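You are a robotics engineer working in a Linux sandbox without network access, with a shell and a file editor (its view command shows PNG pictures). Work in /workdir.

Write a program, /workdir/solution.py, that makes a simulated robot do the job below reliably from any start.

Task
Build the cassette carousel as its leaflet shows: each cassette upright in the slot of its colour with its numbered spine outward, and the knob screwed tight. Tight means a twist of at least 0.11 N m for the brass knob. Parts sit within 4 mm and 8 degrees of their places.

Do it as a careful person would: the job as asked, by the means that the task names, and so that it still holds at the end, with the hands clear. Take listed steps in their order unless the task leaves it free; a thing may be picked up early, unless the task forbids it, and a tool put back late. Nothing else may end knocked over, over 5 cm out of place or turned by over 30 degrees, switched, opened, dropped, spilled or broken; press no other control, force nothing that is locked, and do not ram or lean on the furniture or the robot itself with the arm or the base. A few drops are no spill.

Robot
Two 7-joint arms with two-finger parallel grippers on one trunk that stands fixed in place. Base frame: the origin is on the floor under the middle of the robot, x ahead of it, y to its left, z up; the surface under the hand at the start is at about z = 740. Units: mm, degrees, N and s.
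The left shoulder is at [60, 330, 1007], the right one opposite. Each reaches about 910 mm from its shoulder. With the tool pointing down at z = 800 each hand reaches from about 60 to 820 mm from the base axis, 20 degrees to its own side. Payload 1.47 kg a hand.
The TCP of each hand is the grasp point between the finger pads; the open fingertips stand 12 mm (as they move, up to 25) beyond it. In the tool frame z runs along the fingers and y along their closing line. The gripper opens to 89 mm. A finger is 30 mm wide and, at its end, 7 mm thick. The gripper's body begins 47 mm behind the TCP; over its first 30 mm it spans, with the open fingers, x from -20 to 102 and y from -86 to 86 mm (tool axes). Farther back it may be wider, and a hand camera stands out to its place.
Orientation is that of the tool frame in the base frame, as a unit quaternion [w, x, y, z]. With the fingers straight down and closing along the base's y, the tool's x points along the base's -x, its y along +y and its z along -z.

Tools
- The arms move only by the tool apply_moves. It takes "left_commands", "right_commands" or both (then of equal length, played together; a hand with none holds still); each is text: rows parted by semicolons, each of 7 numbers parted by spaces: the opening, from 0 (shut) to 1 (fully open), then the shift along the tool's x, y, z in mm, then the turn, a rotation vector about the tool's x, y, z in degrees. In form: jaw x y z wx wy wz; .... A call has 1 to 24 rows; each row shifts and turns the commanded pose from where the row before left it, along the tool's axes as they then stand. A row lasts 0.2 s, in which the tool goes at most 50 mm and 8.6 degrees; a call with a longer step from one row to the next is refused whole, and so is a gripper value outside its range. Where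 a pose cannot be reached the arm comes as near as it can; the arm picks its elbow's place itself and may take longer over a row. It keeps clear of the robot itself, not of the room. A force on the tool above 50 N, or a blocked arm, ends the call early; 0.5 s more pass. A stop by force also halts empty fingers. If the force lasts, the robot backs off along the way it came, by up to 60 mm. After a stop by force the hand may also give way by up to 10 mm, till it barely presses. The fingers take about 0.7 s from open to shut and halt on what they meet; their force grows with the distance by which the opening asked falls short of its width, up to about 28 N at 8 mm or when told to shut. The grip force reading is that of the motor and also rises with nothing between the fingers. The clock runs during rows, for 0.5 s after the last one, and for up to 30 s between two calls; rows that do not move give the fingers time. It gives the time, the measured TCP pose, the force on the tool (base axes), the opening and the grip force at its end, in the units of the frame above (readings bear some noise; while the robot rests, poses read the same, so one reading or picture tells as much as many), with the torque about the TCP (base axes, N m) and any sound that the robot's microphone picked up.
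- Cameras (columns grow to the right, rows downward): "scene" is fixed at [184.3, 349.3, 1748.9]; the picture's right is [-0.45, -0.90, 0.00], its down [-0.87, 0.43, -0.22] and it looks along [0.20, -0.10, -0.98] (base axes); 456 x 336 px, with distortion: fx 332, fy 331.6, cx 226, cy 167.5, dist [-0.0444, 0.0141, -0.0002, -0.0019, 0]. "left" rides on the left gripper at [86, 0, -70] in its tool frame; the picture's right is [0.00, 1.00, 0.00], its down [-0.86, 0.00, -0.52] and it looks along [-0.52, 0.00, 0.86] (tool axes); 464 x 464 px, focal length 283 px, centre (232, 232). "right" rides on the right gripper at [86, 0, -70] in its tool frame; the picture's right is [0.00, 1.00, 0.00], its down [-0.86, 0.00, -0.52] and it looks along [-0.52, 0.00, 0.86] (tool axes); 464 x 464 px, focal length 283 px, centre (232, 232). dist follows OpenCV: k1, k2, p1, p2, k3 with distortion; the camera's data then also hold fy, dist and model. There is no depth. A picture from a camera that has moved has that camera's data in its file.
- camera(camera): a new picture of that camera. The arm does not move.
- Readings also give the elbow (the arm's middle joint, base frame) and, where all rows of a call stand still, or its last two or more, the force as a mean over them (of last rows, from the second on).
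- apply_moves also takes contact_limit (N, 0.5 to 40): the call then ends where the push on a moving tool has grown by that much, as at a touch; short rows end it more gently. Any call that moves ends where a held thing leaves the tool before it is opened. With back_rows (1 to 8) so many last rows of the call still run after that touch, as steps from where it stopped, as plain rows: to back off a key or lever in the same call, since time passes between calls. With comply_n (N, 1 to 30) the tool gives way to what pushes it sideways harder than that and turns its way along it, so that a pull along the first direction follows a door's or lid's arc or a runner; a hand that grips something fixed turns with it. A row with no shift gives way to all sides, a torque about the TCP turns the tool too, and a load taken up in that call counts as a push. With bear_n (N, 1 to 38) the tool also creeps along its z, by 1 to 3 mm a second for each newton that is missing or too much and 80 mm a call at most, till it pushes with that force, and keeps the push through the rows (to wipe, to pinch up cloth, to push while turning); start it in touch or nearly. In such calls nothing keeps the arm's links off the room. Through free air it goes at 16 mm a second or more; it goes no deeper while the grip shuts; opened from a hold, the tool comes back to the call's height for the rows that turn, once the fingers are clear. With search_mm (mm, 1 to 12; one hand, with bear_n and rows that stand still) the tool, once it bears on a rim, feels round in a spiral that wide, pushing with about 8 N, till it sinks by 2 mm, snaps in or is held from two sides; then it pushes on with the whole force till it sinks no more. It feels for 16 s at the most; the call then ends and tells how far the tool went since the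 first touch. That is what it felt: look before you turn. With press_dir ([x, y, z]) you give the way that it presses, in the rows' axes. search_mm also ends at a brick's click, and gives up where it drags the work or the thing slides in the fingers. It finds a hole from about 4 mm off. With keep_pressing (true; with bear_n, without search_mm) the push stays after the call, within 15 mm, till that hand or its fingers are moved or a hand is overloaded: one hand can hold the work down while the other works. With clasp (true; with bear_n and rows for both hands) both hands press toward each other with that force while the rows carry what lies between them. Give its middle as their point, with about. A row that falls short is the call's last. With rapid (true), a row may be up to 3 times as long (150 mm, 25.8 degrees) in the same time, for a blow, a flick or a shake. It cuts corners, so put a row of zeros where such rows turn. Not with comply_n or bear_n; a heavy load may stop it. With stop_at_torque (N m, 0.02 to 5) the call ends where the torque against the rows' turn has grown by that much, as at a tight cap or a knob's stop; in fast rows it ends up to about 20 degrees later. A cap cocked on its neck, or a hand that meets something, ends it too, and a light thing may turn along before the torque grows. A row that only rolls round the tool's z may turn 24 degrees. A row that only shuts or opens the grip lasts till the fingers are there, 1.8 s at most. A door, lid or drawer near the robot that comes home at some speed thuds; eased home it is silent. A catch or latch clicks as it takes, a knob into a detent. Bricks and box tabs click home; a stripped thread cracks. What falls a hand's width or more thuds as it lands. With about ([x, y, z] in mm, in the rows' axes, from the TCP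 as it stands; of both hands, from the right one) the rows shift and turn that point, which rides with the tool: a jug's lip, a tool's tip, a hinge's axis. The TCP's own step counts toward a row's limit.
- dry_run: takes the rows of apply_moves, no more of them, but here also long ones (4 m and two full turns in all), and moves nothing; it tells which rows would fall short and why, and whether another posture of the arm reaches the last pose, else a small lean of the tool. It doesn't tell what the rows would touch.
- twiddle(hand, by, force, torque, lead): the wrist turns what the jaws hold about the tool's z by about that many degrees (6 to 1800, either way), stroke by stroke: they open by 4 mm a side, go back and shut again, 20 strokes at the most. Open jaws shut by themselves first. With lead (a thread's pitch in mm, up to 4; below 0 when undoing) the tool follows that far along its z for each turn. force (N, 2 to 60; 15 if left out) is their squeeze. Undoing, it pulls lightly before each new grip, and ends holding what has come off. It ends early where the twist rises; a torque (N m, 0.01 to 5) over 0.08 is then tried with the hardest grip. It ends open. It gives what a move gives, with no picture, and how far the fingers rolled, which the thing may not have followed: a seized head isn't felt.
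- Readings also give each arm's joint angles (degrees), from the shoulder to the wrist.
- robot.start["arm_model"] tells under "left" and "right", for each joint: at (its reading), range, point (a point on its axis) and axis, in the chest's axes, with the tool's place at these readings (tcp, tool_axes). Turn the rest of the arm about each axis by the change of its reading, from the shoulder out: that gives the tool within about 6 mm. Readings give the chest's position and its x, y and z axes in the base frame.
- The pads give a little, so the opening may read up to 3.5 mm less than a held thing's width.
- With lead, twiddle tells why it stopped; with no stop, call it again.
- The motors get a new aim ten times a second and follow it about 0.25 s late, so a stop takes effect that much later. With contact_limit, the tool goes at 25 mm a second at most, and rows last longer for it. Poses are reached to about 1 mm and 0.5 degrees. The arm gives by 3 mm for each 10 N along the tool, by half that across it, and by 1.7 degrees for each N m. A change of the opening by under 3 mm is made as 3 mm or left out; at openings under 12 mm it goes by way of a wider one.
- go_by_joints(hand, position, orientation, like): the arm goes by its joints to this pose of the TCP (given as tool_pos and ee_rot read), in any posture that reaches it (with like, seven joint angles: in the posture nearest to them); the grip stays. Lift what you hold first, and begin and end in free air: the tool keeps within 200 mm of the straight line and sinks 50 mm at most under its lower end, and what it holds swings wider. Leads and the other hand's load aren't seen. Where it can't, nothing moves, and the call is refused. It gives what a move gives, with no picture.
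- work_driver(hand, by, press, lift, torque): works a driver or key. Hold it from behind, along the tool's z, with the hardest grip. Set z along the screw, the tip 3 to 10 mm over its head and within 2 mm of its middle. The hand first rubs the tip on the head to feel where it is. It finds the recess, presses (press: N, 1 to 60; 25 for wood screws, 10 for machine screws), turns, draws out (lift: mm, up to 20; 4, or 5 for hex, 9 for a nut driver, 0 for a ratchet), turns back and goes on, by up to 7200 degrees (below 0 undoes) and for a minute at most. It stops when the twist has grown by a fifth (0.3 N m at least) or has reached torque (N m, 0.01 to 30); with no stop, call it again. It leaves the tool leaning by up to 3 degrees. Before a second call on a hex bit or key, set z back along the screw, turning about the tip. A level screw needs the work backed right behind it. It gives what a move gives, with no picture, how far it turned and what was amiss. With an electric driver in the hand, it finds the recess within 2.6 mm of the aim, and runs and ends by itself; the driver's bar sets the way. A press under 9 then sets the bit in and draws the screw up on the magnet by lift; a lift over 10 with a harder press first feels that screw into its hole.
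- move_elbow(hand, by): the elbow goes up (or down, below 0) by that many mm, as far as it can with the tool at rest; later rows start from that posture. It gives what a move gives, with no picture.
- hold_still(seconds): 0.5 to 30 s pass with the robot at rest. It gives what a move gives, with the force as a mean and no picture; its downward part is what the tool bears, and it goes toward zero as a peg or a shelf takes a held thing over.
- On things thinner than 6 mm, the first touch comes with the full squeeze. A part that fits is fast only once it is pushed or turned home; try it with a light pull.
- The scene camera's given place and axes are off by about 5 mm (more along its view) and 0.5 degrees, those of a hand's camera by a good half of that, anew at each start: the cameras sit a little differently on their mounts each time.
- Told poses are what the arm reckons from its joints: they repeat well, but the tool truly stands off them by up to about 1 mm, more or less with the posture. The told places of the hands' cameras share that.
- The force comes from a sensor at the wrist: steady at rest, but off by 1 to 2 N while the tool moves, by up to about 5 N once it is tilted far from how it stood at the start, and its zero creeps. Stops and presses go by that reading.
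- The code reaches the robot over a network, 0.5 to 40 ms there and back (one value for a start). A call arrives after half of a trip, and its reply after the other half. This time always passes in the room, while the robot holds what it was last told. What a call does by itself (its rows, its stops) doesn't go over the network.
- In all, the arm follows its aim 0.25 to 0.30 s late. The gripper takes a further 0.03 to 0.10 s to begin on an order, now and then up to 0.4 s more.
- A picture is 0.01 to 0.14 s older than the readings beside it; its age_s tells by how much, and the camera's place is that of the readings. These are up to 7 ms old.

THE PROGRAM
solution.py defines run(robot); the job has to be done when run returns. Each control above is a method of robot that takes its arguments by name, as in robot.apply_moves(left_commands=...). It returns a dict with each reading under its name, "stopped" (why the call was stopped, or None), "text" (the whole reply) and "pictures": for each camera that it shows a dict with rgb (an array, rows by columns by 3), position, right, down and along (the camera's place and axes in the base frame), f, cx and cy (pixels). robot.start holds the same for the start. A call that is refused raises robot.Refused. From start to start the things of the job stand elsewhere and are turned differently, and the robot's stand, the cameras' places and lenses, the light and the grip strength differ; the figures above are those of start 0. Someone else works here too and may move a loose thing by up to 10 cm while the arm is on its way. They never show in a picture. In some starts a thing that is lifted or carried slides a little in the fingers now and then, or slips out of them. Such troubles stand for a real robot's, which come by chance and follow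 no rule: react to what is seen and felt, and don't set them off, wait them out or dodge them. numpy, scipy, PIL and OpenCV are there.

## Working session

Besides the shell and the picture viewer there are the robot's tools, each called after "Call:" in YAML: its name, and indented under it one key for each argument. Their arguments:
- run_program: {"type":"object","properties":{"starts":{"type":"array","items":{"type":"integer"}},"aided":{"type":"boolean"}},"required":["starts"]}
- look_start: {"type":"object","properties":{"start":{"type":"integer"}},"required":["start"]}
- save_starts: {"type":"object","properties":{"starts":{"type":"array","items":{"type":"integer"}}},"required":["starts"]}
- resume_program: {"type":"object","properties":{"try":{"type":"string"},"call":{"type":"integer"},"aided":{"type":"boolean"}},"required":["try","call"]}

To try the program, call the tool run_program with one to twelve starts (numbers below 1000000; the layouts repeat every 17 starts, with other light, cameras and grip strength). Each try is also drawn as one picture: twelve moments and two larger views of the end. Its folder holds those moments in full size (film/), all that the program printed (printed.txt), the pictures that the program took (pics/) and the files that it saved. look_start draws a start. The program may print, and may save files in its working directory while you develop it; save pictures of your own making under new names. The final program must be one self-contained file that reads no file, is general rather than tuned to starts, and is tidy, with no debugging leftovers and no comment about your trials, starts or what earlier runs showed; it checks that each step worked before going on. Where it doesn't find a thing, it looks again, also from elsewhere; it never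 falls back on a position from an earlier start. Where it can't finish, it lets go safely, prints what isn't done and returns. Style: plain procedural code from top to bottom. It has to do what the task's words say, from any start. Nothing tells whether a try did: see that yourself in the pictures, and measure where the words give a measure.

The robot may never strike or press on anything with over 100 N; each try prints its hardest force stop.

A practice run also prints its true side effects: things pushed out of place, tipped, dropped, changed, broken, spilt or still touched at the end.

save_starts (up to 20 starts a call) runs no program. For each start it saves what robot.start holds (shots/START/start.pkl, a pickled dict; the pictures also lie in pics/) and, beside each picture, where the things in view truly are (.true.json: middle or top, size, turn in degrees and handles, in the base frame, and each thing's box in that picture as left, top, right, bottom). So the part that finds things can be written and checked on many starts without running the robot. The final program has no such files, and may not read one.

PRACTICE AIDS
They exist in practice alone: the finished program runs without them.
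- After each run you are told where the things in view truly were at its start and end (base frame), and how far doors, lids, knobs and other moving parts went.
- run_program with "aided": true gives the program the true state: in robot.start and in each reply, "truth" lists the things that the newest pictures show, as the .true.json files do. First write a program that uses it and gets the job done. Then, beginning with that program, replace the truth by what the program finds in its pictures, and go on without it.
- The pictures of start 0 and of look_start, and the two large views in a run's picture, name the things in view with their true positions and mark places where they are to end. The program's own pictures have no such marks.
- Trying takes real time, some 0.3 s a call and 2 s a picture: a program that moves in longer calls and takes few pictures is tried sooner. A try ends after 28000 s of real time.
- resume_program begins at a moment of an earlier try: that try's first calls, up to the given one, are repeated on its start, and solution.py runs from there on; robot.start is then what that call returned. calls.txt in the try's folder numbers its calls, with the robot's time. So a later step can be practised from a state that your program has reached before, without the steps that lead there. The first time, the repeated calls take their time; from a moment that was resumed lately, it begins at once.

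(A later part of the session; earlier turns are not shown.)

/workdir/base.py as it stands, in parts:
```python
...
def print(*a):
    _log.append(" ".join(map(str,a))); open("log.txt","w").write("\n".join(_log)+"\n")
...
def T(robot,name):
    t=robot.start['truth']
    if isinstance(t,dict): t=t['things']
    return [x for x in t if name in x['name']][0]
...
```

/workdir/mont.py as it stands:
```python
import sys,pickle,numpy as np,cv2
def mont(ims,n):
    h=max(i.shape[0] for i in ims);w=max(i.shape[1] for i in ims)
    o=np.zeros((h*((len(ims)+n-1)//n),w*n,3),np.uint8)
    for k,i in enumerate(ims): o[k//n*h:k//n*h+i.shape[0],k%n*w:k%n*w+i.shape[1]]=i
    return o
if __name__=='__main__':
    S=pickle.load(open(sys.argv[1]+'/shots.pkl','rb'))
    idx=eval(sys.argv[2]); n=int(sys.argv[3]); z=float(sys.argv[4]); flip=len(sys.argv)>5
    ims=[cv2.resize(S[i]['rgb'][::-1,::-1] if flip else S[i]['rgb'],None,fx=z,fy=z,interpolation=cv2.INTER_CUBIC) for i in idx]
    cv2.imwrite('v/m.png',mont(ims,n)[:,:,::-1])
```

```bash
cd /workdir; cut -c1-330 runs/020_start24/log.txt; cat runs/020_start24/calls.txt | tail -45 | head -10
```

```text
start [484.2, 110.5, 951.3] [0.6, 0.0, 0.0] [0.0, 0.11, 0.01] 31.6 [32.3, 2.3, -5.1, 117.0, 0.5, 60.5, 117.0] 221.8 stopped in row 4 (left hand): the force on the tool changed by as much as was asked; the commanded pose now lies on the row's line, as far along as the tool got ["stopped in row 4 (left hand): the force on the tool
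   TRUE brass knob [484.0, 110.0, 933.0] -115.0 0 [917.0, 948.0]
   TRUE yellow cassette case [417.0, 102.0, 831.0] -84.0 1 [776.0, 886.0]
   TRUE carousel platter [484.0, 110.0, 794.0] -129.0 1 [770.0, 819.0]
tw [484.5, 109.8, 950.1] [0.3, 0.1, 0.0] [-0.01, 0.04, 0.01] 47.3 [23.4, 2.6, 4.0, 116.8, 0.0, 60.6, -62.7] 241.8  ['fingers rolled: 360.0', 'strokes: 3']
   TRUE brass knob [484.0, 110.0, 932.0] -115.0 0 [916.0, 947.0]
   TRUE yellow cassette case [417.0, 102.0, 831.0] -84.0 1 [776.0, 886.0]
   TRUE carousel platter [484.0, 110.0, 794.0] -129.0 1 [770.0, 819.0]
   TRUE carousel foot [484.0, 110.0, 831.0] -112.0 0 [740.0, 922.0]
tw [484.3, 109.6, 949.2] [0.5, 0.3, -0.1] [-0.04, 0.06, 0.01] 47.3 [18.7, 3.0, 8.7, 116.4, -0.1, 61.1, -63.1] 270.5  ['fingers rolled: 360.0', 'strokes: 4']
   TRUE brass knob [484.0, 109.0, 930.0] -116.0 0 [915.0, 946.0]
   TRUE yellow cassette case [417.0, 102.0, 831.0] -84.0 1 [776.0, 886.0]
   TRUE carousel platter [484.0, 110.0, 794.0] -129.0 1 [770.0, 819.0]
   TRUE carousel foot [484.0, 109.0, 831.0] -112.0 0 [740.0, 922.0]
tw [484.6, 109.8, 948.0] [0.6, 0.1, 0.0] [-0.01, 0.09, 0.01] 47.3 [15.9, 3.7, 11.4, 115.6, 0.1, 61.9, -63.4] 299.8  ['fingers rolled: 360.0', 'strokes: 4']
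   TRUE brass knob [484.0, 110.0, 929.0] -116.0 0 [914.0, 945.0]
   TRUE yellow cassette case [417.0, 102.0, 831.0] -84.0 1 [776.0, 886.0]
   TRUE carousel platter [484.0, 110.0, 794.0] -129.0 1 [770.0, 819.0]
   TRUE carousel foot [484.0, 110.0, 831.0] -112.0 0 [740.0, 922.0]
tw [484.8, 109.6, 946.4] [0.5, 0.1, 0.0] [-0.01, 0.08, 0.0] 47.3 [14.1, 3.8, 13.3, 115.8, 0.0, 61.6, -63.5] 330.1  ['fingers rolled: 360.0', 'strokes: 4']
   TRUE brass knob [484.0, 110.0, 928.0] -117.0 0 [912.0, 943.0]
   TRUE yellow cassette case [417.0, 102.0, 831.0] -84.0 1 [776.0, 886.0]
   TRUE carousel platter [484.0, 110.0, 794.0] -129.0 1 [770.0, 819.0]
   TRUE carousel foot [484.0, 110.0, 831.0] -112.0 0 [740.0, 922.0]
tw [484.5, 109.7, 942.6] [0.6, 0.2, -0.4] [-0.03, 0.1, 0.01] 47.3 [14.1, 3.7, 13.3, 116.7, 0.0, 60.5, -3.1] 391.5 the twist at the wrist rose to the torque asked for ['fingers rolled: 676.0', 'strokes: 7', 'stopped: the twist at the wrist rose to the torque asked for']
   TRUE brass knob [484.0, 110.0, 925.0] -114.0 0 [910.0, 941.0]
   TRUE yellow cassette case [417.0, 102.0, 831.0] -84.0 1 [776.0, 886.0]
   TRUE carousel platter [484.0, 110.0, 794.0] -129.0 1 [770.0, 819.0]
   TRUE carousel foot [484.0, 110.0, 831.0] -112.0 0 [740.0, 922.0]
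tw [484.4, 109.7, 942.6] [0.5, 0.6, -0.2] [-0.08, 0.08, 0.02] 47.3 [13.9, 3.7, 13.5, 116.6, 0.0, 60.6, -8.6] 403.6 the twist at the wrist rose to the torque asked for ['fingers rolled: 2.0', 'strokes: 2', 'stopped: the twist at the wrist rose to the torque asked for']
   TRUE brass knob [484.0, 110.0, 925.0] -113.0 0 [910.0, 941.0]
   TRUE yellow cassette case [417.0, 102.0, 831.0] -84.0 1 [776.0, 886.0]
   TRUE carousel platter [484.0, 110.0, 794.0] -129.0 1 [770.0, 819.0]
   TRUE carousel foot [484.0, 110.0, 831.0] -112.0 0 [740.0, 922.0]
tw [484.3, 109.8, 942.7] [0.7, 0.5, -0.2] [-0.07, 0.12, 0.02] 47.3 [13.7, 3.8, 13.6, 116.6, -0.1, 60.7, -14.7] 415.8 the twist at the wrist rose to the torque asked for ['fingers rolled: 1.0', 'strokes: 2', 'stopped: the twist at the wrist rose to the torque asked for']
   TRUE brass knob [484.0, 110.0, 925.0] -113.0 0 [910.0, 941.0]
   TRUE yellow cassette case [417.0, 102.0, 831.0] -84.0 1 [776.0, 886.0]
   TRUE carousel platter [484.0, 110.0, 794.0] -129.0 1 [770.0, 819.0]
   TRUE carousel foot [484.0, 110.0, 831.0] -112.0 0 [740.0, 922.0]
tw [484.3, 109.9, 942.7] [0.9, 0.5, -0.2] [-0.07, 0.14, 0.01] 47.3 [13.5, 3.8, 13.9, 116.5, -0.2, 60.8, -22.1] 427.6 the twist at the wrist rose to the torque asked for ['fingers rolled: 1.0', 'strokes: 2', 'stopped: the twist at the wrist rose to the torque asked for']
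   TRUE brass knob [484.0, 110.0, 925.0] -114.0 0 [910.0, 941.0]
   TRUE yellow cassette case [417.0, 102.0, 831.0] -84.0 1 [776.0, 886.0]
   TRUE carousel platter [484.0, 110.0, 794.0] -129.0 1 [770.0, 819.0]
   TRUE carousel foot [484.0, 110.0, 831.0] -112.0 0 [740.0, 922.0]
tw [484.2, 110.4, 942.8] [0.7, 0.5, -0.3] [-0.06, 0.11, 0.01] 47.3 [13.3, 3.8, 14.1, 116.4, -0.2, 61.0, -28.1] 439.8 the twist at the wrist rose to the torque asked for ['fingers rolled: 1.0', 'strokes: 2', 'stopped: the twist at the wrist rose to the torque asked for']
   TRUE brass knob [484.0, 110.0, 925.0] -113.0 0 [910.0, 941.0]
   TRUE yellow cassette case [417.0, 102.0, 831.0] -84.0 1 [776.0, 886.0]
   TRUE carousel platter [484.0, 110.0, 794.0] -129.0 1 [770.0, 818.0]
   TRUE carousel foot [484.0, 110.0, 831.0] -112.0 0 [740.0, 922.0]
left go [ 484.2  110.4 1042.8] err [-0.2  0.1 -0.4] 0.16 F [0.7, 0.6, -0.5] gap 53.2 J [13, 0, 14, 103, 0, 76, -28] 
220 219.7 s camera
221 220.4 s apply_moves
222 220.4 s camera
223 221.8 s apply_moves
224 221.8 s camera
225 221.8 s camera
226 221.9 s camera
227 241.8 s twiddle
228 241.8 s camera
229 241.8 s camera
```

```bash
cd /workdir; cat > lay.py <<'EOF'
import json,glob,pickle,numpy as np
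L={}
for s in range(17):
    d={}
    for f in glob.glob(f'shots/{s}/pics/*.true.json'):
        for t in json.load(open(f))['things']:
            n=t['name']
            if n in d and n.startswith(('paper','lantern')): n=n+str(t['centre'])
            d[n]=t
    L[s]=d
pickle.dump(L,open('lay.pkl','wb'))
for s,d in L.items():
    st=pickle.load(open(f'shots/{s}/start.pkl','rb'))
    def g(n):
        k=[k for k in d if n in k]
        return '%4d,%4d'%tuple(d[k[0]]['centre'][:2]) if k else '    ?    '
    def y(n):
        k=[k for k in d if n in k]
        return '%4d'%d[k[0]]['yaw'] if k else '   ?'
    print('%2d'%s,'foot',g('foot'),'plat',g('platter'),y('platter'),'bear',g('bearing'),'col',g('column'),'crown',g('crown'),'knob',g('knob'),'teal',g('teal'),'pink',g('pink'),'leaf',g('leaflet'),y('leaflet'),'L',np.round(st['left_tool_pos']).astype(int),'R',np.round(st['right_tool_pos']).astype(int), st['chest position'])
EOF
python3 lay.py; python3 - <<'EOF'
import pickle
L=pickle.load(open('/workdir/lay.pkl','rb'))
names={}
for s,d in L.items():
    for k,t in d.items(): names.setdefault(t['name'],[]).append((s,t['centre'],t['size']))
for n,v in names.items():
    import numpy as np
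    c=np.array([a[1] for a in v]); print(n,len(v),c.min(0),c.max(0),v[0][2])
EOF
```

```text
 0 foot  453, 192 plat  448, -33  -97 bear  307, 283 col  275, 416 crown  261, 157 knob  344, 167 teal  398, 356 pink  502, 494 leaf  704, 145  -94 L [ 412  477 1093] R [ 461   42 1023] [0.1, -0.1, 1006.9]
 1 foot  682, 126 plat  712,-112  -81 bear  524, 370 col  841, 184 crown  523,  97 knob  487, 303 teal  648, 306 pink  752, 444 leaf     ?        ? L [ 421  483 1046] R [ 514  -16 1000] [0.1, 0.1, 1007.0]
 2 foot  586, 102 plat  703,-145  -86 bear  431,  84 col  493, 384 crown  479, -74 knob  802, 411 teal  598, 256 pink  702, 394 leaf     ?        ? L [ 452  454 1010] R [ 390  -42 1072] [-0.2, 0.0, 1007.0]
 3 foot  648,  90 plat  510,-147   98 bear  685, 205 col  464, 193 crown  485,  60 knob  452, 418 teal  548, 256 pink  652, 394 leaf     ?        ? L [ 425  423 1068] R [ 463    8 1084] [-0.1, -0.0, 1006.9]
 4 foot  587, 112 plat  645,-122 -103 bear  783,  81 col  464, 319 crown  733, 173 knob  564, 459 teal  598, 256 pink  702, 394 leaf     ?        ? L [ 472  438 1009] R [ 460  -48 1029] [-0.2, 0.1, 1006.9]
 5 foot  610,  86 plat  687,-141 -107 bear  757, 138 col  727, 212 crown  487,-137 knob  460, 292 teal  598, 256 pink  702, 394 leaf     ?        ? L [450 374 996] R [ 458  -68 1029] [0.1, -0.0, 1007.1]
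 6 foot  702, 216 plat  689, -62  -83 bear  587, 230 col  506, 458 crown  481, 117 knob  505, 380 teal  598, 356 pink  702, 494 leaf     ?        ? L [ 385  476 1094] R [ 390   34 1086] [-0.2, 0.1, 1007.2]
 7 foot  485, 109 plat  476,-118  -84 bear  280, 338 col  237, 180 crown  282, -79 knob  322, 208 teal  398, 256 pink  502, 394 leaf  740, 123  -88 L [ 359  396 1094] R [ 493  -10 1064] [-0.2, 0.0, 1006.9]
 8 foot  749, 114 plat  743,-144   -7 bear  537, 365 col  542,  95 crown  506, -69 knob  862, 278 teal  648, 256 pink  752, 394 leaf     ?        ? L [ 430  371 1062] R [ 458  -68 1003] [-0.0, 0.1, 1006.8]
 9 foot  645,  75 plat  625,-158  -80 bear  424, 325 col  444,  92 crown  434, -94 knob  512,  35 teal  548, 256 pink  652, 394 leaf     ?        ? L [ 448  458 1005] R [ 390  -33 1065] [0.1, 0.1, 1007.0]
10 foot  497, 182 plat  498, -53 -177 bear  316, 184 col  344, -45 crown  306,  86 knob  278, 516 teal  398, 356 pink  502, 494 leaf     ?        ? L [ 424  481 1040] R [ 460   56 1013] [0.1, -0.1, 1007.1]
11 foot  719, 219 plat  599, -47 -157 bear  579, 223 col  512, 383 crown  478, 182 knob  478, 552 teal  598, 356 pink  702, 494 leaf     ?        ? L [ 307  385 1016] R [ 461   38 1008] [-0.2, -0.1, 1007.0]
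12 foot  723, 192 plat  705, -64  -93 bear  590, 265 col  512, 349 crown  532,  17 knob  550, 172 teal  648, 356 pink  752, 494 leaf     ?        ? L [ 383  458 1068] R [462  31 999] [0.2, 0.0, 1007.0]
13 foot  652,  71 plat  687,-158  -14 bear  502, 446 col  491, 332 crown  483, -57 knob  643, 206 teal  598, 256 pink  702, 394 leaf     ?        ? L [ 489  407 1038] R [ 463  -20 1073] [-0.1, -0.1, 1006.9]
14 foot  567,  87 plat  595,-130   93 bear  420, 147 col  400, 222 crown  406,-120 knob  406, 356 teal  498, 256 pink  602, 394 leaf     ?        ? L [ 351  369 1094] R [ 511  -55 1040] [-0.2, -0.0, 1007.0]
15 foot  686,  87 plat  683,-162  -96 bear  528, 173 col  483,  89 crown  490, -23 knob  501, 458 teal  598, 256 pink  702, 394 leaf     ?        ? L [ 426  321 1021] R [ 497  -32 1037] [0.0, 0.0, 1006.8]
16 foot  649, 138 plat  636, -70  -88 bear  517, 119 col  805,  70 crown  465, -16 knob  487, 301 teal  598, 256 pink  702, 394 leaf     ?        ? L [ 410  343 1055] R [ 500   21 1031] [-0.1, 0.1, 1006.9]
carousel foot 17 [453.  71. 831.] [749. 219. 831.] [132.0, 132.0, 182.0]
brass bearing 17 [280.  81. 745.] [783. 446. 745.] [42.0, 40.0, 11.0]
carousel platter 17 [ 448. -162.  763.] [743. -33. 763.] [216.0, 209.0, 46.0]
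red cassette case 17 [502. 348. 798.] [752. 448. 798.] [17.0, 69.0, 109.0]
orange cassette case 17 [398. 302. 798.] [648. 402. 798.] [17.0, 69.0, 109.0]
yellow cassette case 17 [502. 256. 798.] [752. 356. 798.] [17.0, 69.0, 109.0]
green cassette case 17 [398. 394. 798.] [648. 494. 798.] [17.0, 69.0, 109.0]
teal cassette case 17 [398. 256. 798.] [648. 356. 798.] [17.0, 69.0, 109.0]
blue cassette case 17 [502. 302. 798.] [752. 402. 798.] [17.0, 69.0, 109.0]
purple cassette case 17 [398. 348. 798.] [648. 448. 798.] [17.0, 69.0, 109.0]
pink cassette case 17 [502. 394. 798.] [752. 494. 798.] [17.0, 69.0, 109.0]
carousel column 17 [237. -45. 776.] [841. 458. 776.] [28.0, 27.0, 72.0]
carousel crown 17 [ 261. -137.  750.] [733. 182. 750.] [84.0, 80.0, 20.0]
brass knob 17 [278.  35. 755.] [862. 552. 755.] [32.0, 32.0, 31.0]
carousel leaflet 2 [704. 123. 873.] [740. 145. 873.] [420.0, 193.0, 265.0]
paper panel 17 [ 467. -350.  811.] [ 673. -250.  811.] [98.0, 5.0, 134.0]
lantern post 35 [ 405. -369.  828.] [ 555. -217.  828.] [16.0, 16.0, 176.0]
```

```bash
cd /workdir; python3 - <<'EOF'
import cv2,numpy as np
from mont import mont
ims=[cv2.imread(f'shots/{s}/pics/000_scene.png') for s in range(16)]
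cv2.imwrite('v/m.png',mont(ims,4))
EOF
```

```text
(no output)
```

View /workdir/v/m.png

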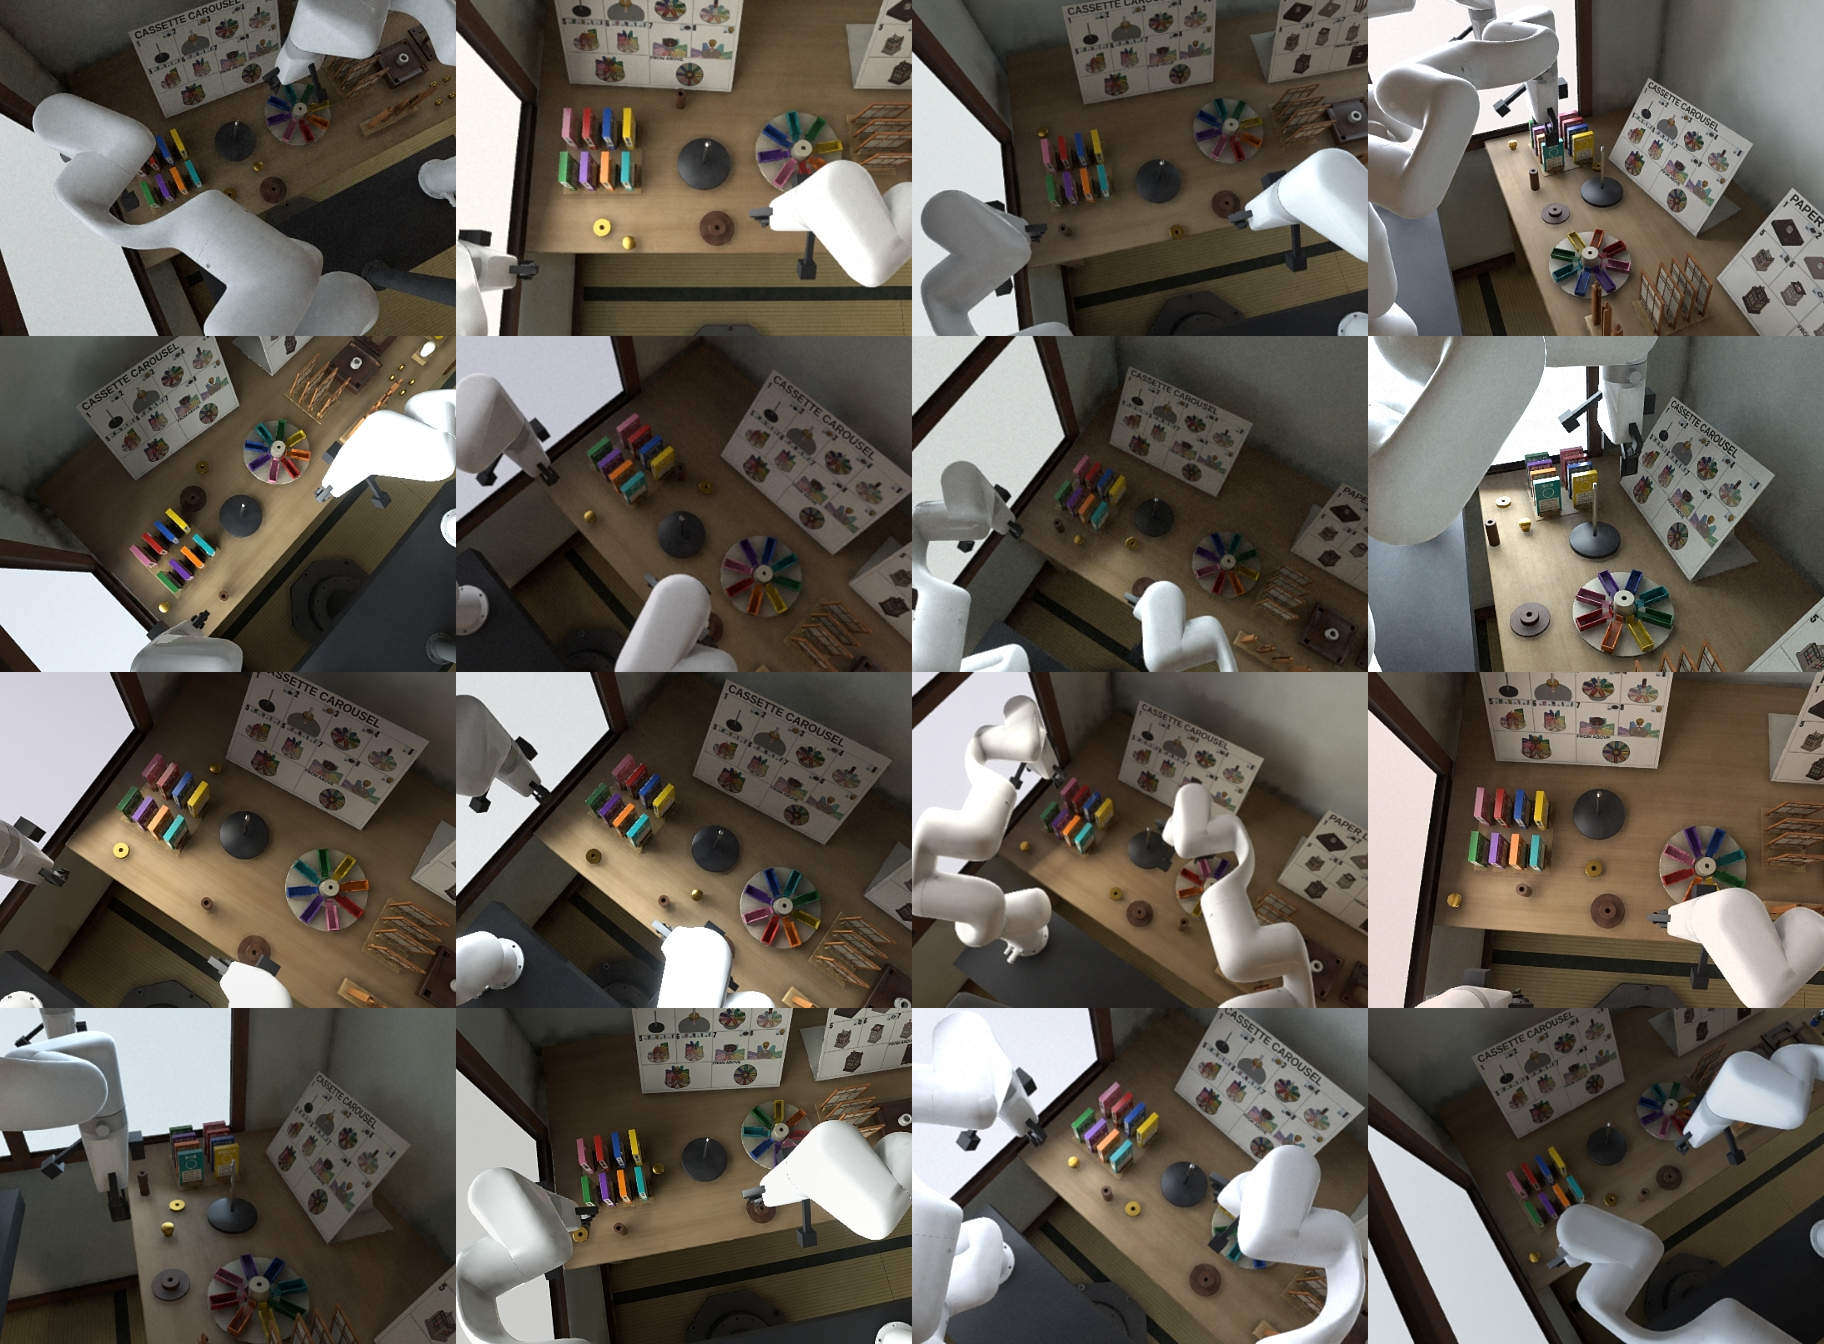

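```bash
cd /workdir; cat e8.py; echo ------; cat e9.py; df -h . | tail -1; grep -v '^   TRUE' runs/016_start0/log.txt | cut -c1-170 | tail -42
```

```text
def run(robot):
    x=X(robot); h='left'
    C=lambda n: np.array(T(robot,n)['centre'])
    x.go('right',[400,-300,1050])
    def st(tag):
        r=x.last; print(tag,r['left_tool_pos'],r['left_wrist_force'],r['left_finger_gap'],(r['stopped'] or '')[:50],extra(r))
    f=C('foot')
    for n,zg,yaw in(('column',822,-45),('crown',773,-70),('platter',793,-70),('bearing',765.5,-45)):
        R=ori(yaw,0); b=C(n)
        x.go(h,[b[0],b[1],1010],R,jaw=.7)
        x.go(h,[b[0],b[1],zg+60],R); b=seen(x,h,n)
        x.go(h,[b[0],b[1],zg+50],R)
        x.go(h,[b[0],b[1],zg],R,step=15,contact_limit=5); x.grip(h,0)
        top=zg+922-740
        x.go(h,[b[0],b[1],top+25],R,step=20); st(n)
        if x.last['left_finger_gap']<10: continue
        x.go(h,[f[0],f[1],top+25],R); c=seen(x,h,n); print(c); p=x.pose(h)[0]
        q=p+f-c; q[2]=top+5; x.go(h,q,R); q[2]=top-30
        x.go(h,q,R,step=5,contact_limit=3)
        for k in range(10):
            F=np.array(x.last['left_wrist_force'])
            if F[2]>11 or x.pose(h)[0][2]<top-45: break
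            d=np.array([F[0]*.1,F[1]*.1,-np.clip((13-F[2])*.3,0,4)])
            x.send(h,[[0,*(R.T@d),0,0,0]]); st(round(top-x.pose(h)[0][2],1))
        if n=='bearing': break
        p=x.pose(h)[0]; x.go(h,[p[0],p[1],top+25],R,step=10)
        x.go(h,[b[0],b[1],top+25],R); x.go(h,[b[0],b[1],zg+10],R); x.go(h,[b[0],b[1],zg-10],R,step=5,contact_limit=3); x.grip(h,.7)
        x.go(h,[b[0],b[1],1010],R)
    x.save()
------
def run(robot):
    x=X(robot); h='left'; x.jaw[h]=.2
    def st(tag):
        r=x.last; print(tag,r['left_tool_pos'],r['left_wrist_force'],r['left_torque'],r['left_finger_gap'],(r['stopped'] or '')[:50],extra(r))
    f=np.array([485,109,0.])
    x.go(h,[485,109,1000])
    R=ori(-60,42); off=R@np.array([14,0,24.5])
    x.go(h,f+[0,0,1000]-off,R)
    x.go(h,f+[0,0,865]-off,R,step=10,contact_limit=5); st('above')
    last=0
    for k in range(30):
        F=np.array(x.last['left_wrist_force'])
        if F[2]>36: break
        d=np.array([F[0]*.1,F[1]*.1,-(10 if (x.pose(h)[0]+off)[2]>780 else 2)])
        x.send(h,[[.2,*(R.T@d),0,0,0]]); st(np.round(x.pose(h)[0]+off,1))
    x.shot(h)
    x.go(h,x.pose(h)[0]+[0,0,30],R);x.go(h,x.pose(h)[0]+[0,0,200],R); tr(x,'bearing','foot')
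    p=seen(x,h,'platter')
    R=ori(-65,35); off=R@np.array([3,0,15])
    x.go(h,[p[0],p[1],1000],R,jaw=.62)
    g=np.array([p[0],p[1],782])-off
    x.go(h,g+[0,0,40],R); p=seen(x,h,'platter');g=np.array([p[0],p[1],782])-off
    x.go(h,g+[0,0,30],R)
    x.go(h,g,R,step=10,contact_limit=5)
    x.grip(h,0); x.shot(h,'held platter'); st('held')
    x.go(h,g+[0,0,205],R,step=20); tr(x,'platter'); st('lifted')
    d=f-p; d[2]=0
    x.go(h,g+d+[0,0,205],R); c=tr(x,'platter')[0]['centre']; d[:2]+=(f-c)[:2]
    x.go(h,g+d+[0,0,190],R)
    x.go(h,g+d+[0,0,150],R,step=5,contact_limit=5); st('thread')
    for k in range(25):
        F=np.array(x.last['left_wrist_force'])
        if F[2]>3: break
        d=np.array([F[0]*.1,F[1]*.1,-(12 if (x.pose(h)[0]-g)[2]>45 else 2)])
        x.send(h,[[0,*(R.T@d),0,0,0]]); st(np.round(x.pose(h)[0]-g,1))
    x.grip(h,.62); st('rel'); tr(x,'platter','foot')
    x.go(h,x.pose(h)[0]+[0,0,200],R); x.shot(h)
    x.save()
/dev/vda        252G  1.6G   80G   2% /
left go [261. 157. 783.] err [-0.3  1.2 -0.4] 0.46 F [-0.4, 0.4, -0.6] gap 40.0 J [-13, -29, 65, 166, 48, 37, 117] 
left go [261. 157. 763.] err [0.1 0.2 8.9] 0.4 F [-0.1, 0.3, -0.7] gap 40.0 J [-11, -23, 63, 167, 43, 30, 120] stopped in row 4 (left hand): the force on the tool changed
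left grip 0.7 61.6 0.0 [-0.1, 0.2, -0.1] None
left go [ 261.  157. 1010.] err [-0.1 -0.9 -0.2] 0.46 F [0.0, 0.3, -0.5] gap 62.0 J [-5, -53, 32, 144, 25, 84, 123] 
left go [ 448.  -33. 1010.] err [ 0.2 -0.5 -0.9] 0.33 F [0.0, 0.7, 0.1] gap 62.0 J [-11, 21, 65, 95, -20, 75, 167] 
left go [448. -33. 853.] err [-0.8  0.1  0.1] 0.33 F [0.0, 0.0, -0.1] gap 62.0 J [-1, 28, 50, 110, -26, 53, 171] 
left go [448. -33. 843.] err [ 1.1  0.7 -0.7] 0.63 F [0.7, 0.4, -1.0] gap 61.6 J [0, 28, 47, 111, -27, 51, 172] 
left go [448. -33. 793.] err [-0.3 -0.5  0. ] 0.12 F [-0.1, 0.2, -0.3] gap 62.0 J [7, 31, 38, 112, -27, 44, 171] 
left grip 0 41.2 27.2 [-0.1, 0.4, -0.2] None
left go [ 448.  -33. 1000.] err [0.3 0.  1. ] 0.12 F [0.1, -0.1, -3.7] gap 41.2 J [3, 14, 44, 98, -10, 71, 160] 
platter [448.3, -33.0, 1001.0] [0.1, -0.1, -3.7] 41.2  []
left go [ 453.  192. 1000.] err [ 0.  -0.1 -0.5] 0.23 F [-0.2, 0.7, -3.5] gap 41.2 J [-12, -12, 29, 123, 6, 68, 123] 
[453. 192. 969.]
left go [453.  191.9 980. ] err [ 0.6 -0.7 -0.1] 0.12 F [0.2, 0.0, -3.1] gap 41.2 J [-11, -12, 29, 125, 6, 64, 124] 
left go [453.  191.9 945. ] err [0.3 0.1 0. ] 0.12 F [-0.2, 0.6, -4.0] gap 41.2 J [-11, -10, 30, 130, 5, 58, 124] 
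34.0 [453.1, 191.9, 941.0] [0.2, -0.5, -3.5] 41.2  []
37.7 [453.5, 191.9, 937.3] [0.1, 0.0, -3.3] 41.2  []
41.8 [453.2, 191.8, 933.2] [0.6, 0.1, -3.3] 41.2  []
46.2 [453.2, 191.8, 928.8] [0.2, 0.4, -3.5] 41.2  []
left go [ 453.2  191.8 1000. ] err [-0.3  1.1  0.7] 0.37 F [0.1, 0.2, -3.6] gap 41.2 J [-15, -13, 31, 123, 7, 68, 122] 
left go [ 448.  -33. 1000.] err [ 0.2  0.3 -0.3] 0.2 F [-0.3, 0.3, -3.6] gap 41.2 J [2, 14, 46, 98, -11, 71, 161] 
left go [448. -33. 803.] err [0.9 1.2 0. ] 0.48 F [0.3, 0.0, -3.5] gap 41.2 J [8, 30, 37, 112, -25, 46, 170] 
left go [448. -33. 783.] err [-0.3  0.2 10.3] 0.11 F [0.1, 0.0, -2.6] gap 41.2 J [10, 30, 34, 113, -24, 44, 170] stopped in row 5 (left hand): the force on the tool chang
left grip 0.7 62.0 0.0 [0.4, 0.0, -0.3] None
left go [ 448.  -33. 1010.] err [ 0.5  0.4 -1. ] 0.2 F [-0.1, 0.2, -0.5] gap 62.0 J [7, 13, 39, 96, -9, 73, 159] 
left go [ 307.  283. 1010.] err [ 1.2  0.2 -1.5] 0.61 F [0.5, 0.1, -0.1] gap 62.0 J [-8, -47, 13, 147, 10, 79, 133] 
left go [307.  283.  825.5] err [0.1 0.9 0.2] 0.45 F [0.1, 0.1, -0.4] gap 62.0 J [-6, -32, 21, 170, 16, 41, 133] 
left go [307.  283.  815.5] err [ 0.2 -0.2  0.4] 0.35 F [0.3, 0.0, -0.2] gap 62.0 J [-6, -29, 21, 170, 17, 38, 134] 
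left go [307.  283.  765.5] err [ 0.2  0.1 -0.5] 0.12 F [0.2, 0.1, -0.5] gap 62.0 J [-8, -14, 24, 172, 16, 21, 134] 
left grip 0 41.2 27.7 [0.4, 0.4, -0.4] None
left go [307.  283.  972.5] err [0.2 0.  0.5] 0.12 F [0.1, 0.5, -1.5] gap 41.2 J [-7, -47, 15, 153, 11, 74, 134] 
bearing [307.2, 283.0, 973.0] [0.1, 0.5, -1.5] 41.2  []
left go [453.  192.  972.5] err [-1.3  0.7  0.8] 0.12 F [0.3, 0.1, -1.4] gap 41.2 J [-12, -12, 29, 127, 6, 63, 148] 
[451. 192. 954.]
left go [453.7 192.7 952.5] err [ 1.4 -0.6  0.2] 0.12 F [0.2, 0.2, -1.3] gap 41.2 J [-12, -10, 29, 129, 5, 59, 149] 
left go [453.7 192.7 917.5] err [ 0.3 -1.2 12.6] 0.12 F [2.7, -0.2, -6.4] gap 41.2 J [-12, -8, 30, 131, 5, 56, 150] stopped in row 7 (left hand): the force on the tool ch
17.4 [454.0, 191.5, 930.1] [-2.4, -0.9, 0.4] 41.2  []
17.5 [454.0, 191.5, 930.0] [-5.9, 0.2, 8.5] 41.2  []
18.2 [453.8, 191.7, 929.3] [-4.0, 0.9, 8.5] 41.2  []
19.2 [453.9, 191.8, 928.3] [-4.6, 1.0, 10.0] 41.2  []
19.2 [453.8, 191.8, 928.3] [-2.6, 0.3, 10.5] 41.2  []
19.3 [453.8, 191.8, 928.2] [-3.9, 0.7, 12.5] 41.2  []
```

```bash
cd /workdir; cut -c1-260 runs/005_start8/printed.txt; grep -n -i "left the tool" runs/*/printed.txt runs/*/log.txt | cut -c1-260 | head -20; python3 - <<'EOF'
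import pickle
for s in range(17):
    st=pickle.load(open(f'/workdir/shots/{s}/start.pkl','rb'))
    print(s,[(c,p['f'],p['rgb'].shape[:2],'dist' in p) for c,p in st['pictures'].items() if c!='scene'], [int(v) for v in st['left_joint angles']],[int(v) for v in st['right_joint angles']])
EOF
```

```text
right go [ 450 -130 1050] err [-0.6 -0.8 -0.3] 0.16 F [-0.1, -0.1, -0.4] gap 88.8 J [24.8, -8.2, 2.1, 112.3, 0.4, 75.9, -153.4] t 1.0 None
left go [ 450  330 1100] err [ 0.   0.2 -0.1] 0.15 F [0.1, 0.1, -0.6] gap 88.8 J [-33.0, -24.9, 17.1, 121.0, 27.1, 79.5, 98.6] t 3.2 None
left go [ 440.    92.6 1182.9] err [-0.9 -0.9  0.1] 0.36 F [-0.3, 0.7, -0.9] gap 88.8 J [-15.0, -19.7, 17.5, 116.4, 60.9, 85.1, 84.2] t 5.2 None
right grip 0.45 40.5 0.1 [0.2, -0.2, 0.2] None
right go [ 450 -130 1050] err [-0.3 -0.3 -0.8] 8.76 F [-0.1, -0.1, 0.1] gap 40.5 J [168.6, -101.2, -29.3, 103.3, -88.9, 151.3, -175.3] t 9.7 None
right grip 1 88.8 0.1 [-0.1, -0.1, 0.2] None
right grip 0.18 15.9 0.0 [0.1, 0.1, 0.1] None
right grip 0 0.0 23.1 [-0.1, -0.1, 0.3] None
right go [ 450 -200 1100] err [-0.5  0.2  0. ] 0.22 F [-0.3, 0.3, 0.5] gap 0.0 J [145.9, -102.0, -26.5, 115.7, -79.3, 133.3, -162.1] t 14.7 None
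left go [ 450  330 1100] err [ 0.5 -0.2  0. ] 0.44 F [-0.1, -0.5, 0.1] gap 88.8 J [-37.2, -26.0, 25.3, 119.1, 19.7, 79.1, 123.5] t 17.0 None
left go [ 450  130 1080] err [-1.   0.9 -0.3] 0.43 F [0.1, -0.2, -0.2] gap 88.8 J [-67.2, -42.1, 66.1, 104.4, 37.6, 94.6, 175.3] t 19.5 None
left grip 0.45 40.5 0.1 [0.0, -0.3, 0.1] None
right go [ 440.   -92.6 1212.9] err [  1.4 -26.3 -26.7] 11.24 F [-0.2, -0.3, 1.1] gap 0.0 J [175.4, -110.1, -1.4, 111.5, -90.0, 132.0, -175.2] t 23.2 None
left go [ 450  130 1080] err [0.7 0.1 0.1] 0.2 F [-0.3, -0.2, -0.7] gap 40.5 J [-52.1, -23.8, 65.0, 105.8, 21.4, 85.3, 98.7] t 26.2 None
left grip 1 88.5 0.0 [-0.2, -0.3, -0.1] None
runs/006_start7/printed.txt:27:left go [280. 338. 980.] err [  0.3   0.3 -96.7] 0.38 F [0.2, -0.1, 0.1] gap 0.0 J [-24.2, -53.3, 23.7, 169.5, 21.1, 63.0, 130.9] t 32.4 stopped in row 4 (left hand): the held thing left the tool; the commanded pose is now the me
runs/006_start7/printed.txt:45:left go [ 473.1 -111.8  985.8] err [ -1.2   0.2 -62.1] 0.2 F [-0.7, 0.7, -0.3] gap 0.0 J [-65.6, -46.5, 97.3, 116.6, 88.4, 52.0, 104.4] t 51.1 stopped in row 4 (left hand): the held thing left the tool; the commanded pose is now 
runs/016_start24/log.txt:7:left go [ 237.  180. 1029.] err [ -0.6   0.  -73.8] 0.37 F [0.0, 0.0, 0.2] gap 0.0 J [0, -60, 31, 157, 27, 80, 147] stopped in row 8 (left hand): the held thing left the tool; the comman
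runs/016_start24/log.txt:8:column [236.4, 180.0, 955.2] [0.0, 0.0, 0.2] 0.0 stopped in row 8 (left hand): the held thing left  ['stopped in row 8 (left hand): the held thing left the tool; the commanded pose is now the measured one']
runs/017_start24/log.txt:19:[487.4 105.9 773.5] [484.4, 111.1, 801.1] [-2.0, 0.0, 1.6] [-0.01, -0.12, 0.11] 18.4 stopped in row 1 (left hand): the held thing left  ['stopped in row 1 (left hand): the held thing left the tool; the commanded pose is now the meas
runs/017_start24/log.txt:29:left go [484.8 110.3 829.4] err [ -4.3   1.8 -17.6] 1.67 F [-1.0, -0.2, -0.2] gap 17.7 J [-11, 11, 36, 139, 99, 16, 48] stopped in row 1 (left hand): the held thing left the tool; the comman
0 [('right', 282.6, (464, 464), False), ('left', 282.6, (464, 464), False)] [-46, -19, 19, 114, 6, 83, 151] [37, 13, 6, 90, -1, 75, -136]
1 [('right', 282.6, (464, 464), False), ('left', 282.6, (464, 464), False)] [-29, -17, 5, 121, 1, 75, 155] [13, 16, 24, 92, -7, 72, -140]
2 [('right', 282.6, (464, 464), False), ('left', 282.6, (464, 464), False)] [-68, -18, 45, 122, 13, 71, 150] [37, -8, 3, 108, 0, 79, -139]
3 [('right', 282.6, (464, 464), False), ('left', 282.6, (464, 464), False)] [-61, -26, 37, 119, 15, 81, 150] [30, 9, 10, 86, -1, 84, -138]
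4 [('right', 282.6, (464, 464), False), ('left', 282.6, (464, 464), False)] [-84, -22, 60, 119, 20, 72, 148] [30, 2, 5, 104, 0, 73, -144]
5 [('right', 282.6, (464, 464), False), ('left', 282.6, (464, 464), False)] [-60, -24, 46, 127, 18, 70, 157] [28, 0, 5, 107, 0, 73, -146]
6 [('right', 282.6, (464, 464), False), ('left', 282.6, (464, 464), False)] [-48, -24, 18, 118, 7, 85, 147] [43, 2, 4, 94, 0, 83, -132]
7 [('right', 282.6, (464, 464), False), ('left', 282.6, (464, 464), False)] [-61, -42, 31, 124, 20, 92, 143] [21, 12, 17, 86, -3, 81, -141]
8 [('right', 282.6, (464, 464), False), ('left', 282.6, (464, 464), False)] [-49, -26, 34, 121, 14, 81, 159] [27, 0, 5, 110, 0, 69, -146]
9 [('right', 282.6, (464, 464), False), ('left', 282.6, (464, 464), False)] [-57, -16, 35, 124, 9, 69, 153] [36, -7, 5, 108, 0, 78, -138]
10 [('right', 282.6, (464, 464), False), ('left', 282.6, (464, 464), False)] [-47, -17, 21, 121, 6, 75, 151] [40, 15, 4, 90, -1, 74, -135]
11 [('right', 282.6, (464, 464), False), ('left', 282.6, (464, 464), False)] [-45, -50, 22, 145, 17, 83, 147] [36, 13, 6, 93, -1, 73, -136]
12 [('right', 282.6, (464, 464), False), ('left', 282.6, (464, 464), False)] [-61, -30, 30, 124, 15, 83, 143] [34, 12, 8, 96, -1, 71, -136]
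13 [('right', 282.6, (464, 464), False), ('left', 282.6, (464, 464), False)] [-52, -11, 38, 114, 7, 74, 164] [27, 5, 10, 92, -1, 81, -141]
14 [('right', 282.6, (464, 464), False), ('left', 282.6, (464, 464), False)] [-60, -45, 32, 126, 22, 94, 145] [9, 10, 24, 93, -4, 77, -145]
15 [('right', 282.6, (464, 464), False), ('left', 282.6, (464, 464), False)] [-57, -34, 46, 128, 24, 78, 158] [12, 10, 24, 93, -4, 76, -142]
16 [('right', 282.6, (464, 464), False), ('left', 282.6, (464, 464), False)] [-59, -37, 42, 125, 24, 84, 154] [25, 17, 16, 84, -4, 78, -138]
```

```bash
cd /workdir; python3 mont.py runs/005_start8 "[0,1,2,3,4,5]" 3 1.3; cat m1.py | head -40
```

```text
import pickle,json,numpy as np,cv2
S=[pickle.load(open(f'shots/{i}/start.pkl','rb')) for i in range(17)]
for i,s in enumerate(S):
    T=json.load(open(f'shots/{i}/pics/000_scene.true.json'))['things']
    print('---',i,'L',s['left_tool_pos'],s['left_ee_rot'],'R',s['right_tool_pos'],s['right_ee_rot'],'scene',s['pictures']['scene']['position'],s['pictures']['scene']['rgb'].shape,s['pictures']['scene']['f'],s['pictures']['left']['f'], s['chest position'])
    print('; '.join(f"{t['name'].replace('carousel ','').replace(' cassette case','').replace('brass ','')} {[int(x) for x in t['centre']]} {int(t['yaw'])}" for t in T))
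def mont(ims,n):
    h=max(i.shape[0] for i in ims);w=max(i.shape[1] for i in ims)
    o=np.zeros((h*((len(ims)+n-1)//n),w*n,3),np.uint8)
    for k,i in enumerate(ims): o[k//n*h:k//n*h+i.shape[0],k%n*w:k%n*w+i.shape[1]]=i
    return o[:,:,::-1]
cv2.imwrite('v/sc1.png',mont([s['pictures']['scene']['rgb'] for s in S[:9]],3))
cv2.imwrite('v/sc2.png',mont([s['pictures']['scene']['rgb'] for s in S[9:]],3))
cv2.imwrite('v/r1.png',mont([s['pictures']['right']['rgb'] for s in S[:9]],3))
cv2.imwrite('v/l1.png',mont([s['pictures']['left']['rgb'] for s in S[:9]],3))
```

View /workdir/v/m.png

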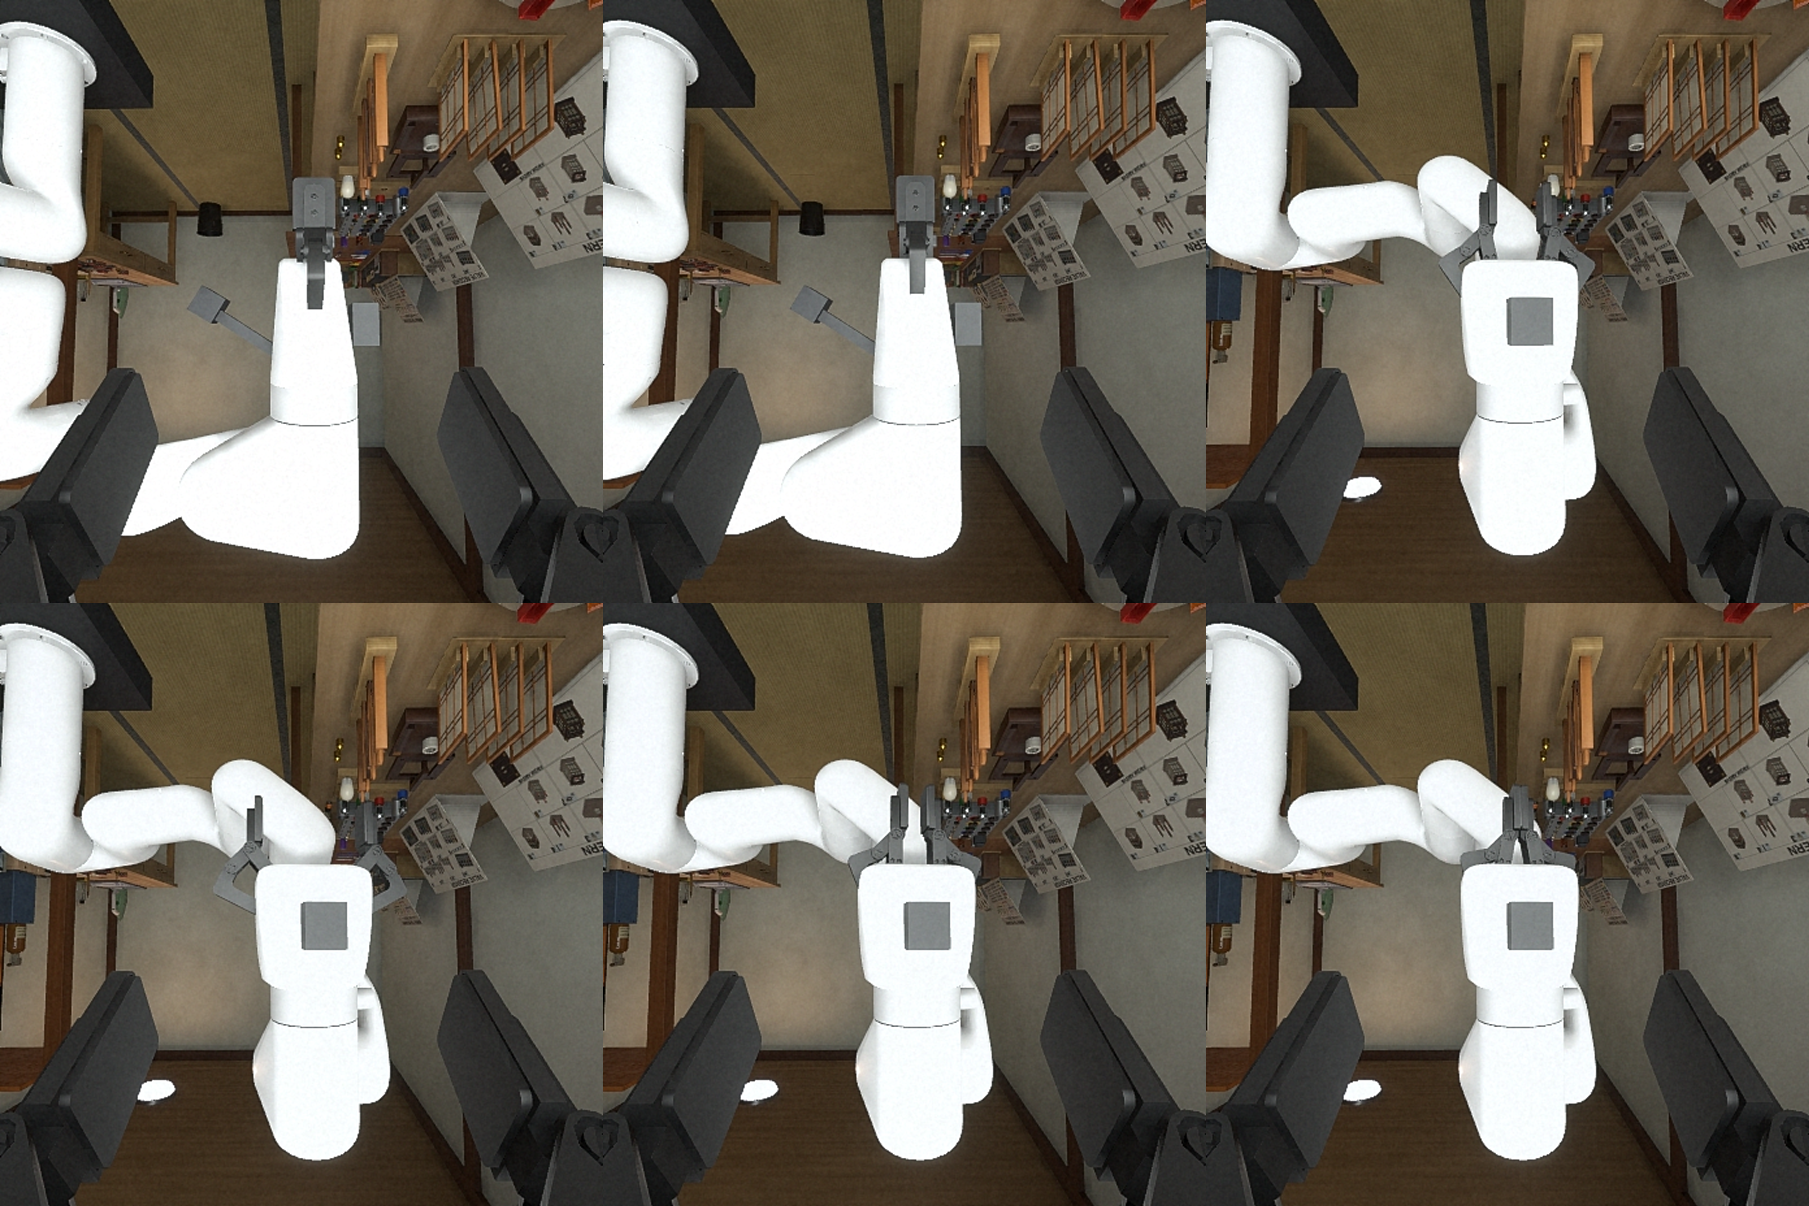

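```bash
cd /workdir; python3 - <<'EOF'
import pickle,cv2,numpy as np
from mont import mont
S=pickle.load(open('runs/004_start7/shots.pkl','rb')); T=pickle.load(open('runs/018_start24/shots.pkl','rb')); U=pickle.load(open('runs/017_start24/shots.pkl','rb'))
def c(s,x,y,w): return cv2.resize(s['rgb'][::-1,::-1][y-w:y+w,x-w:x+w],(620,620),interpolation=cv2.INTER_CUBIC)
ims=[c(S[1],232,238,140),c(S[2],232,270,130),c(U[3],232,232,232),c(S[9],232,330,115),c(T[17],235,165,60),c(S[4],232,255,75)]
cv2.imwrite('v/m.png',mont(ims,3)[:,:,::-1])
EOF
```

```text
(no output)
```

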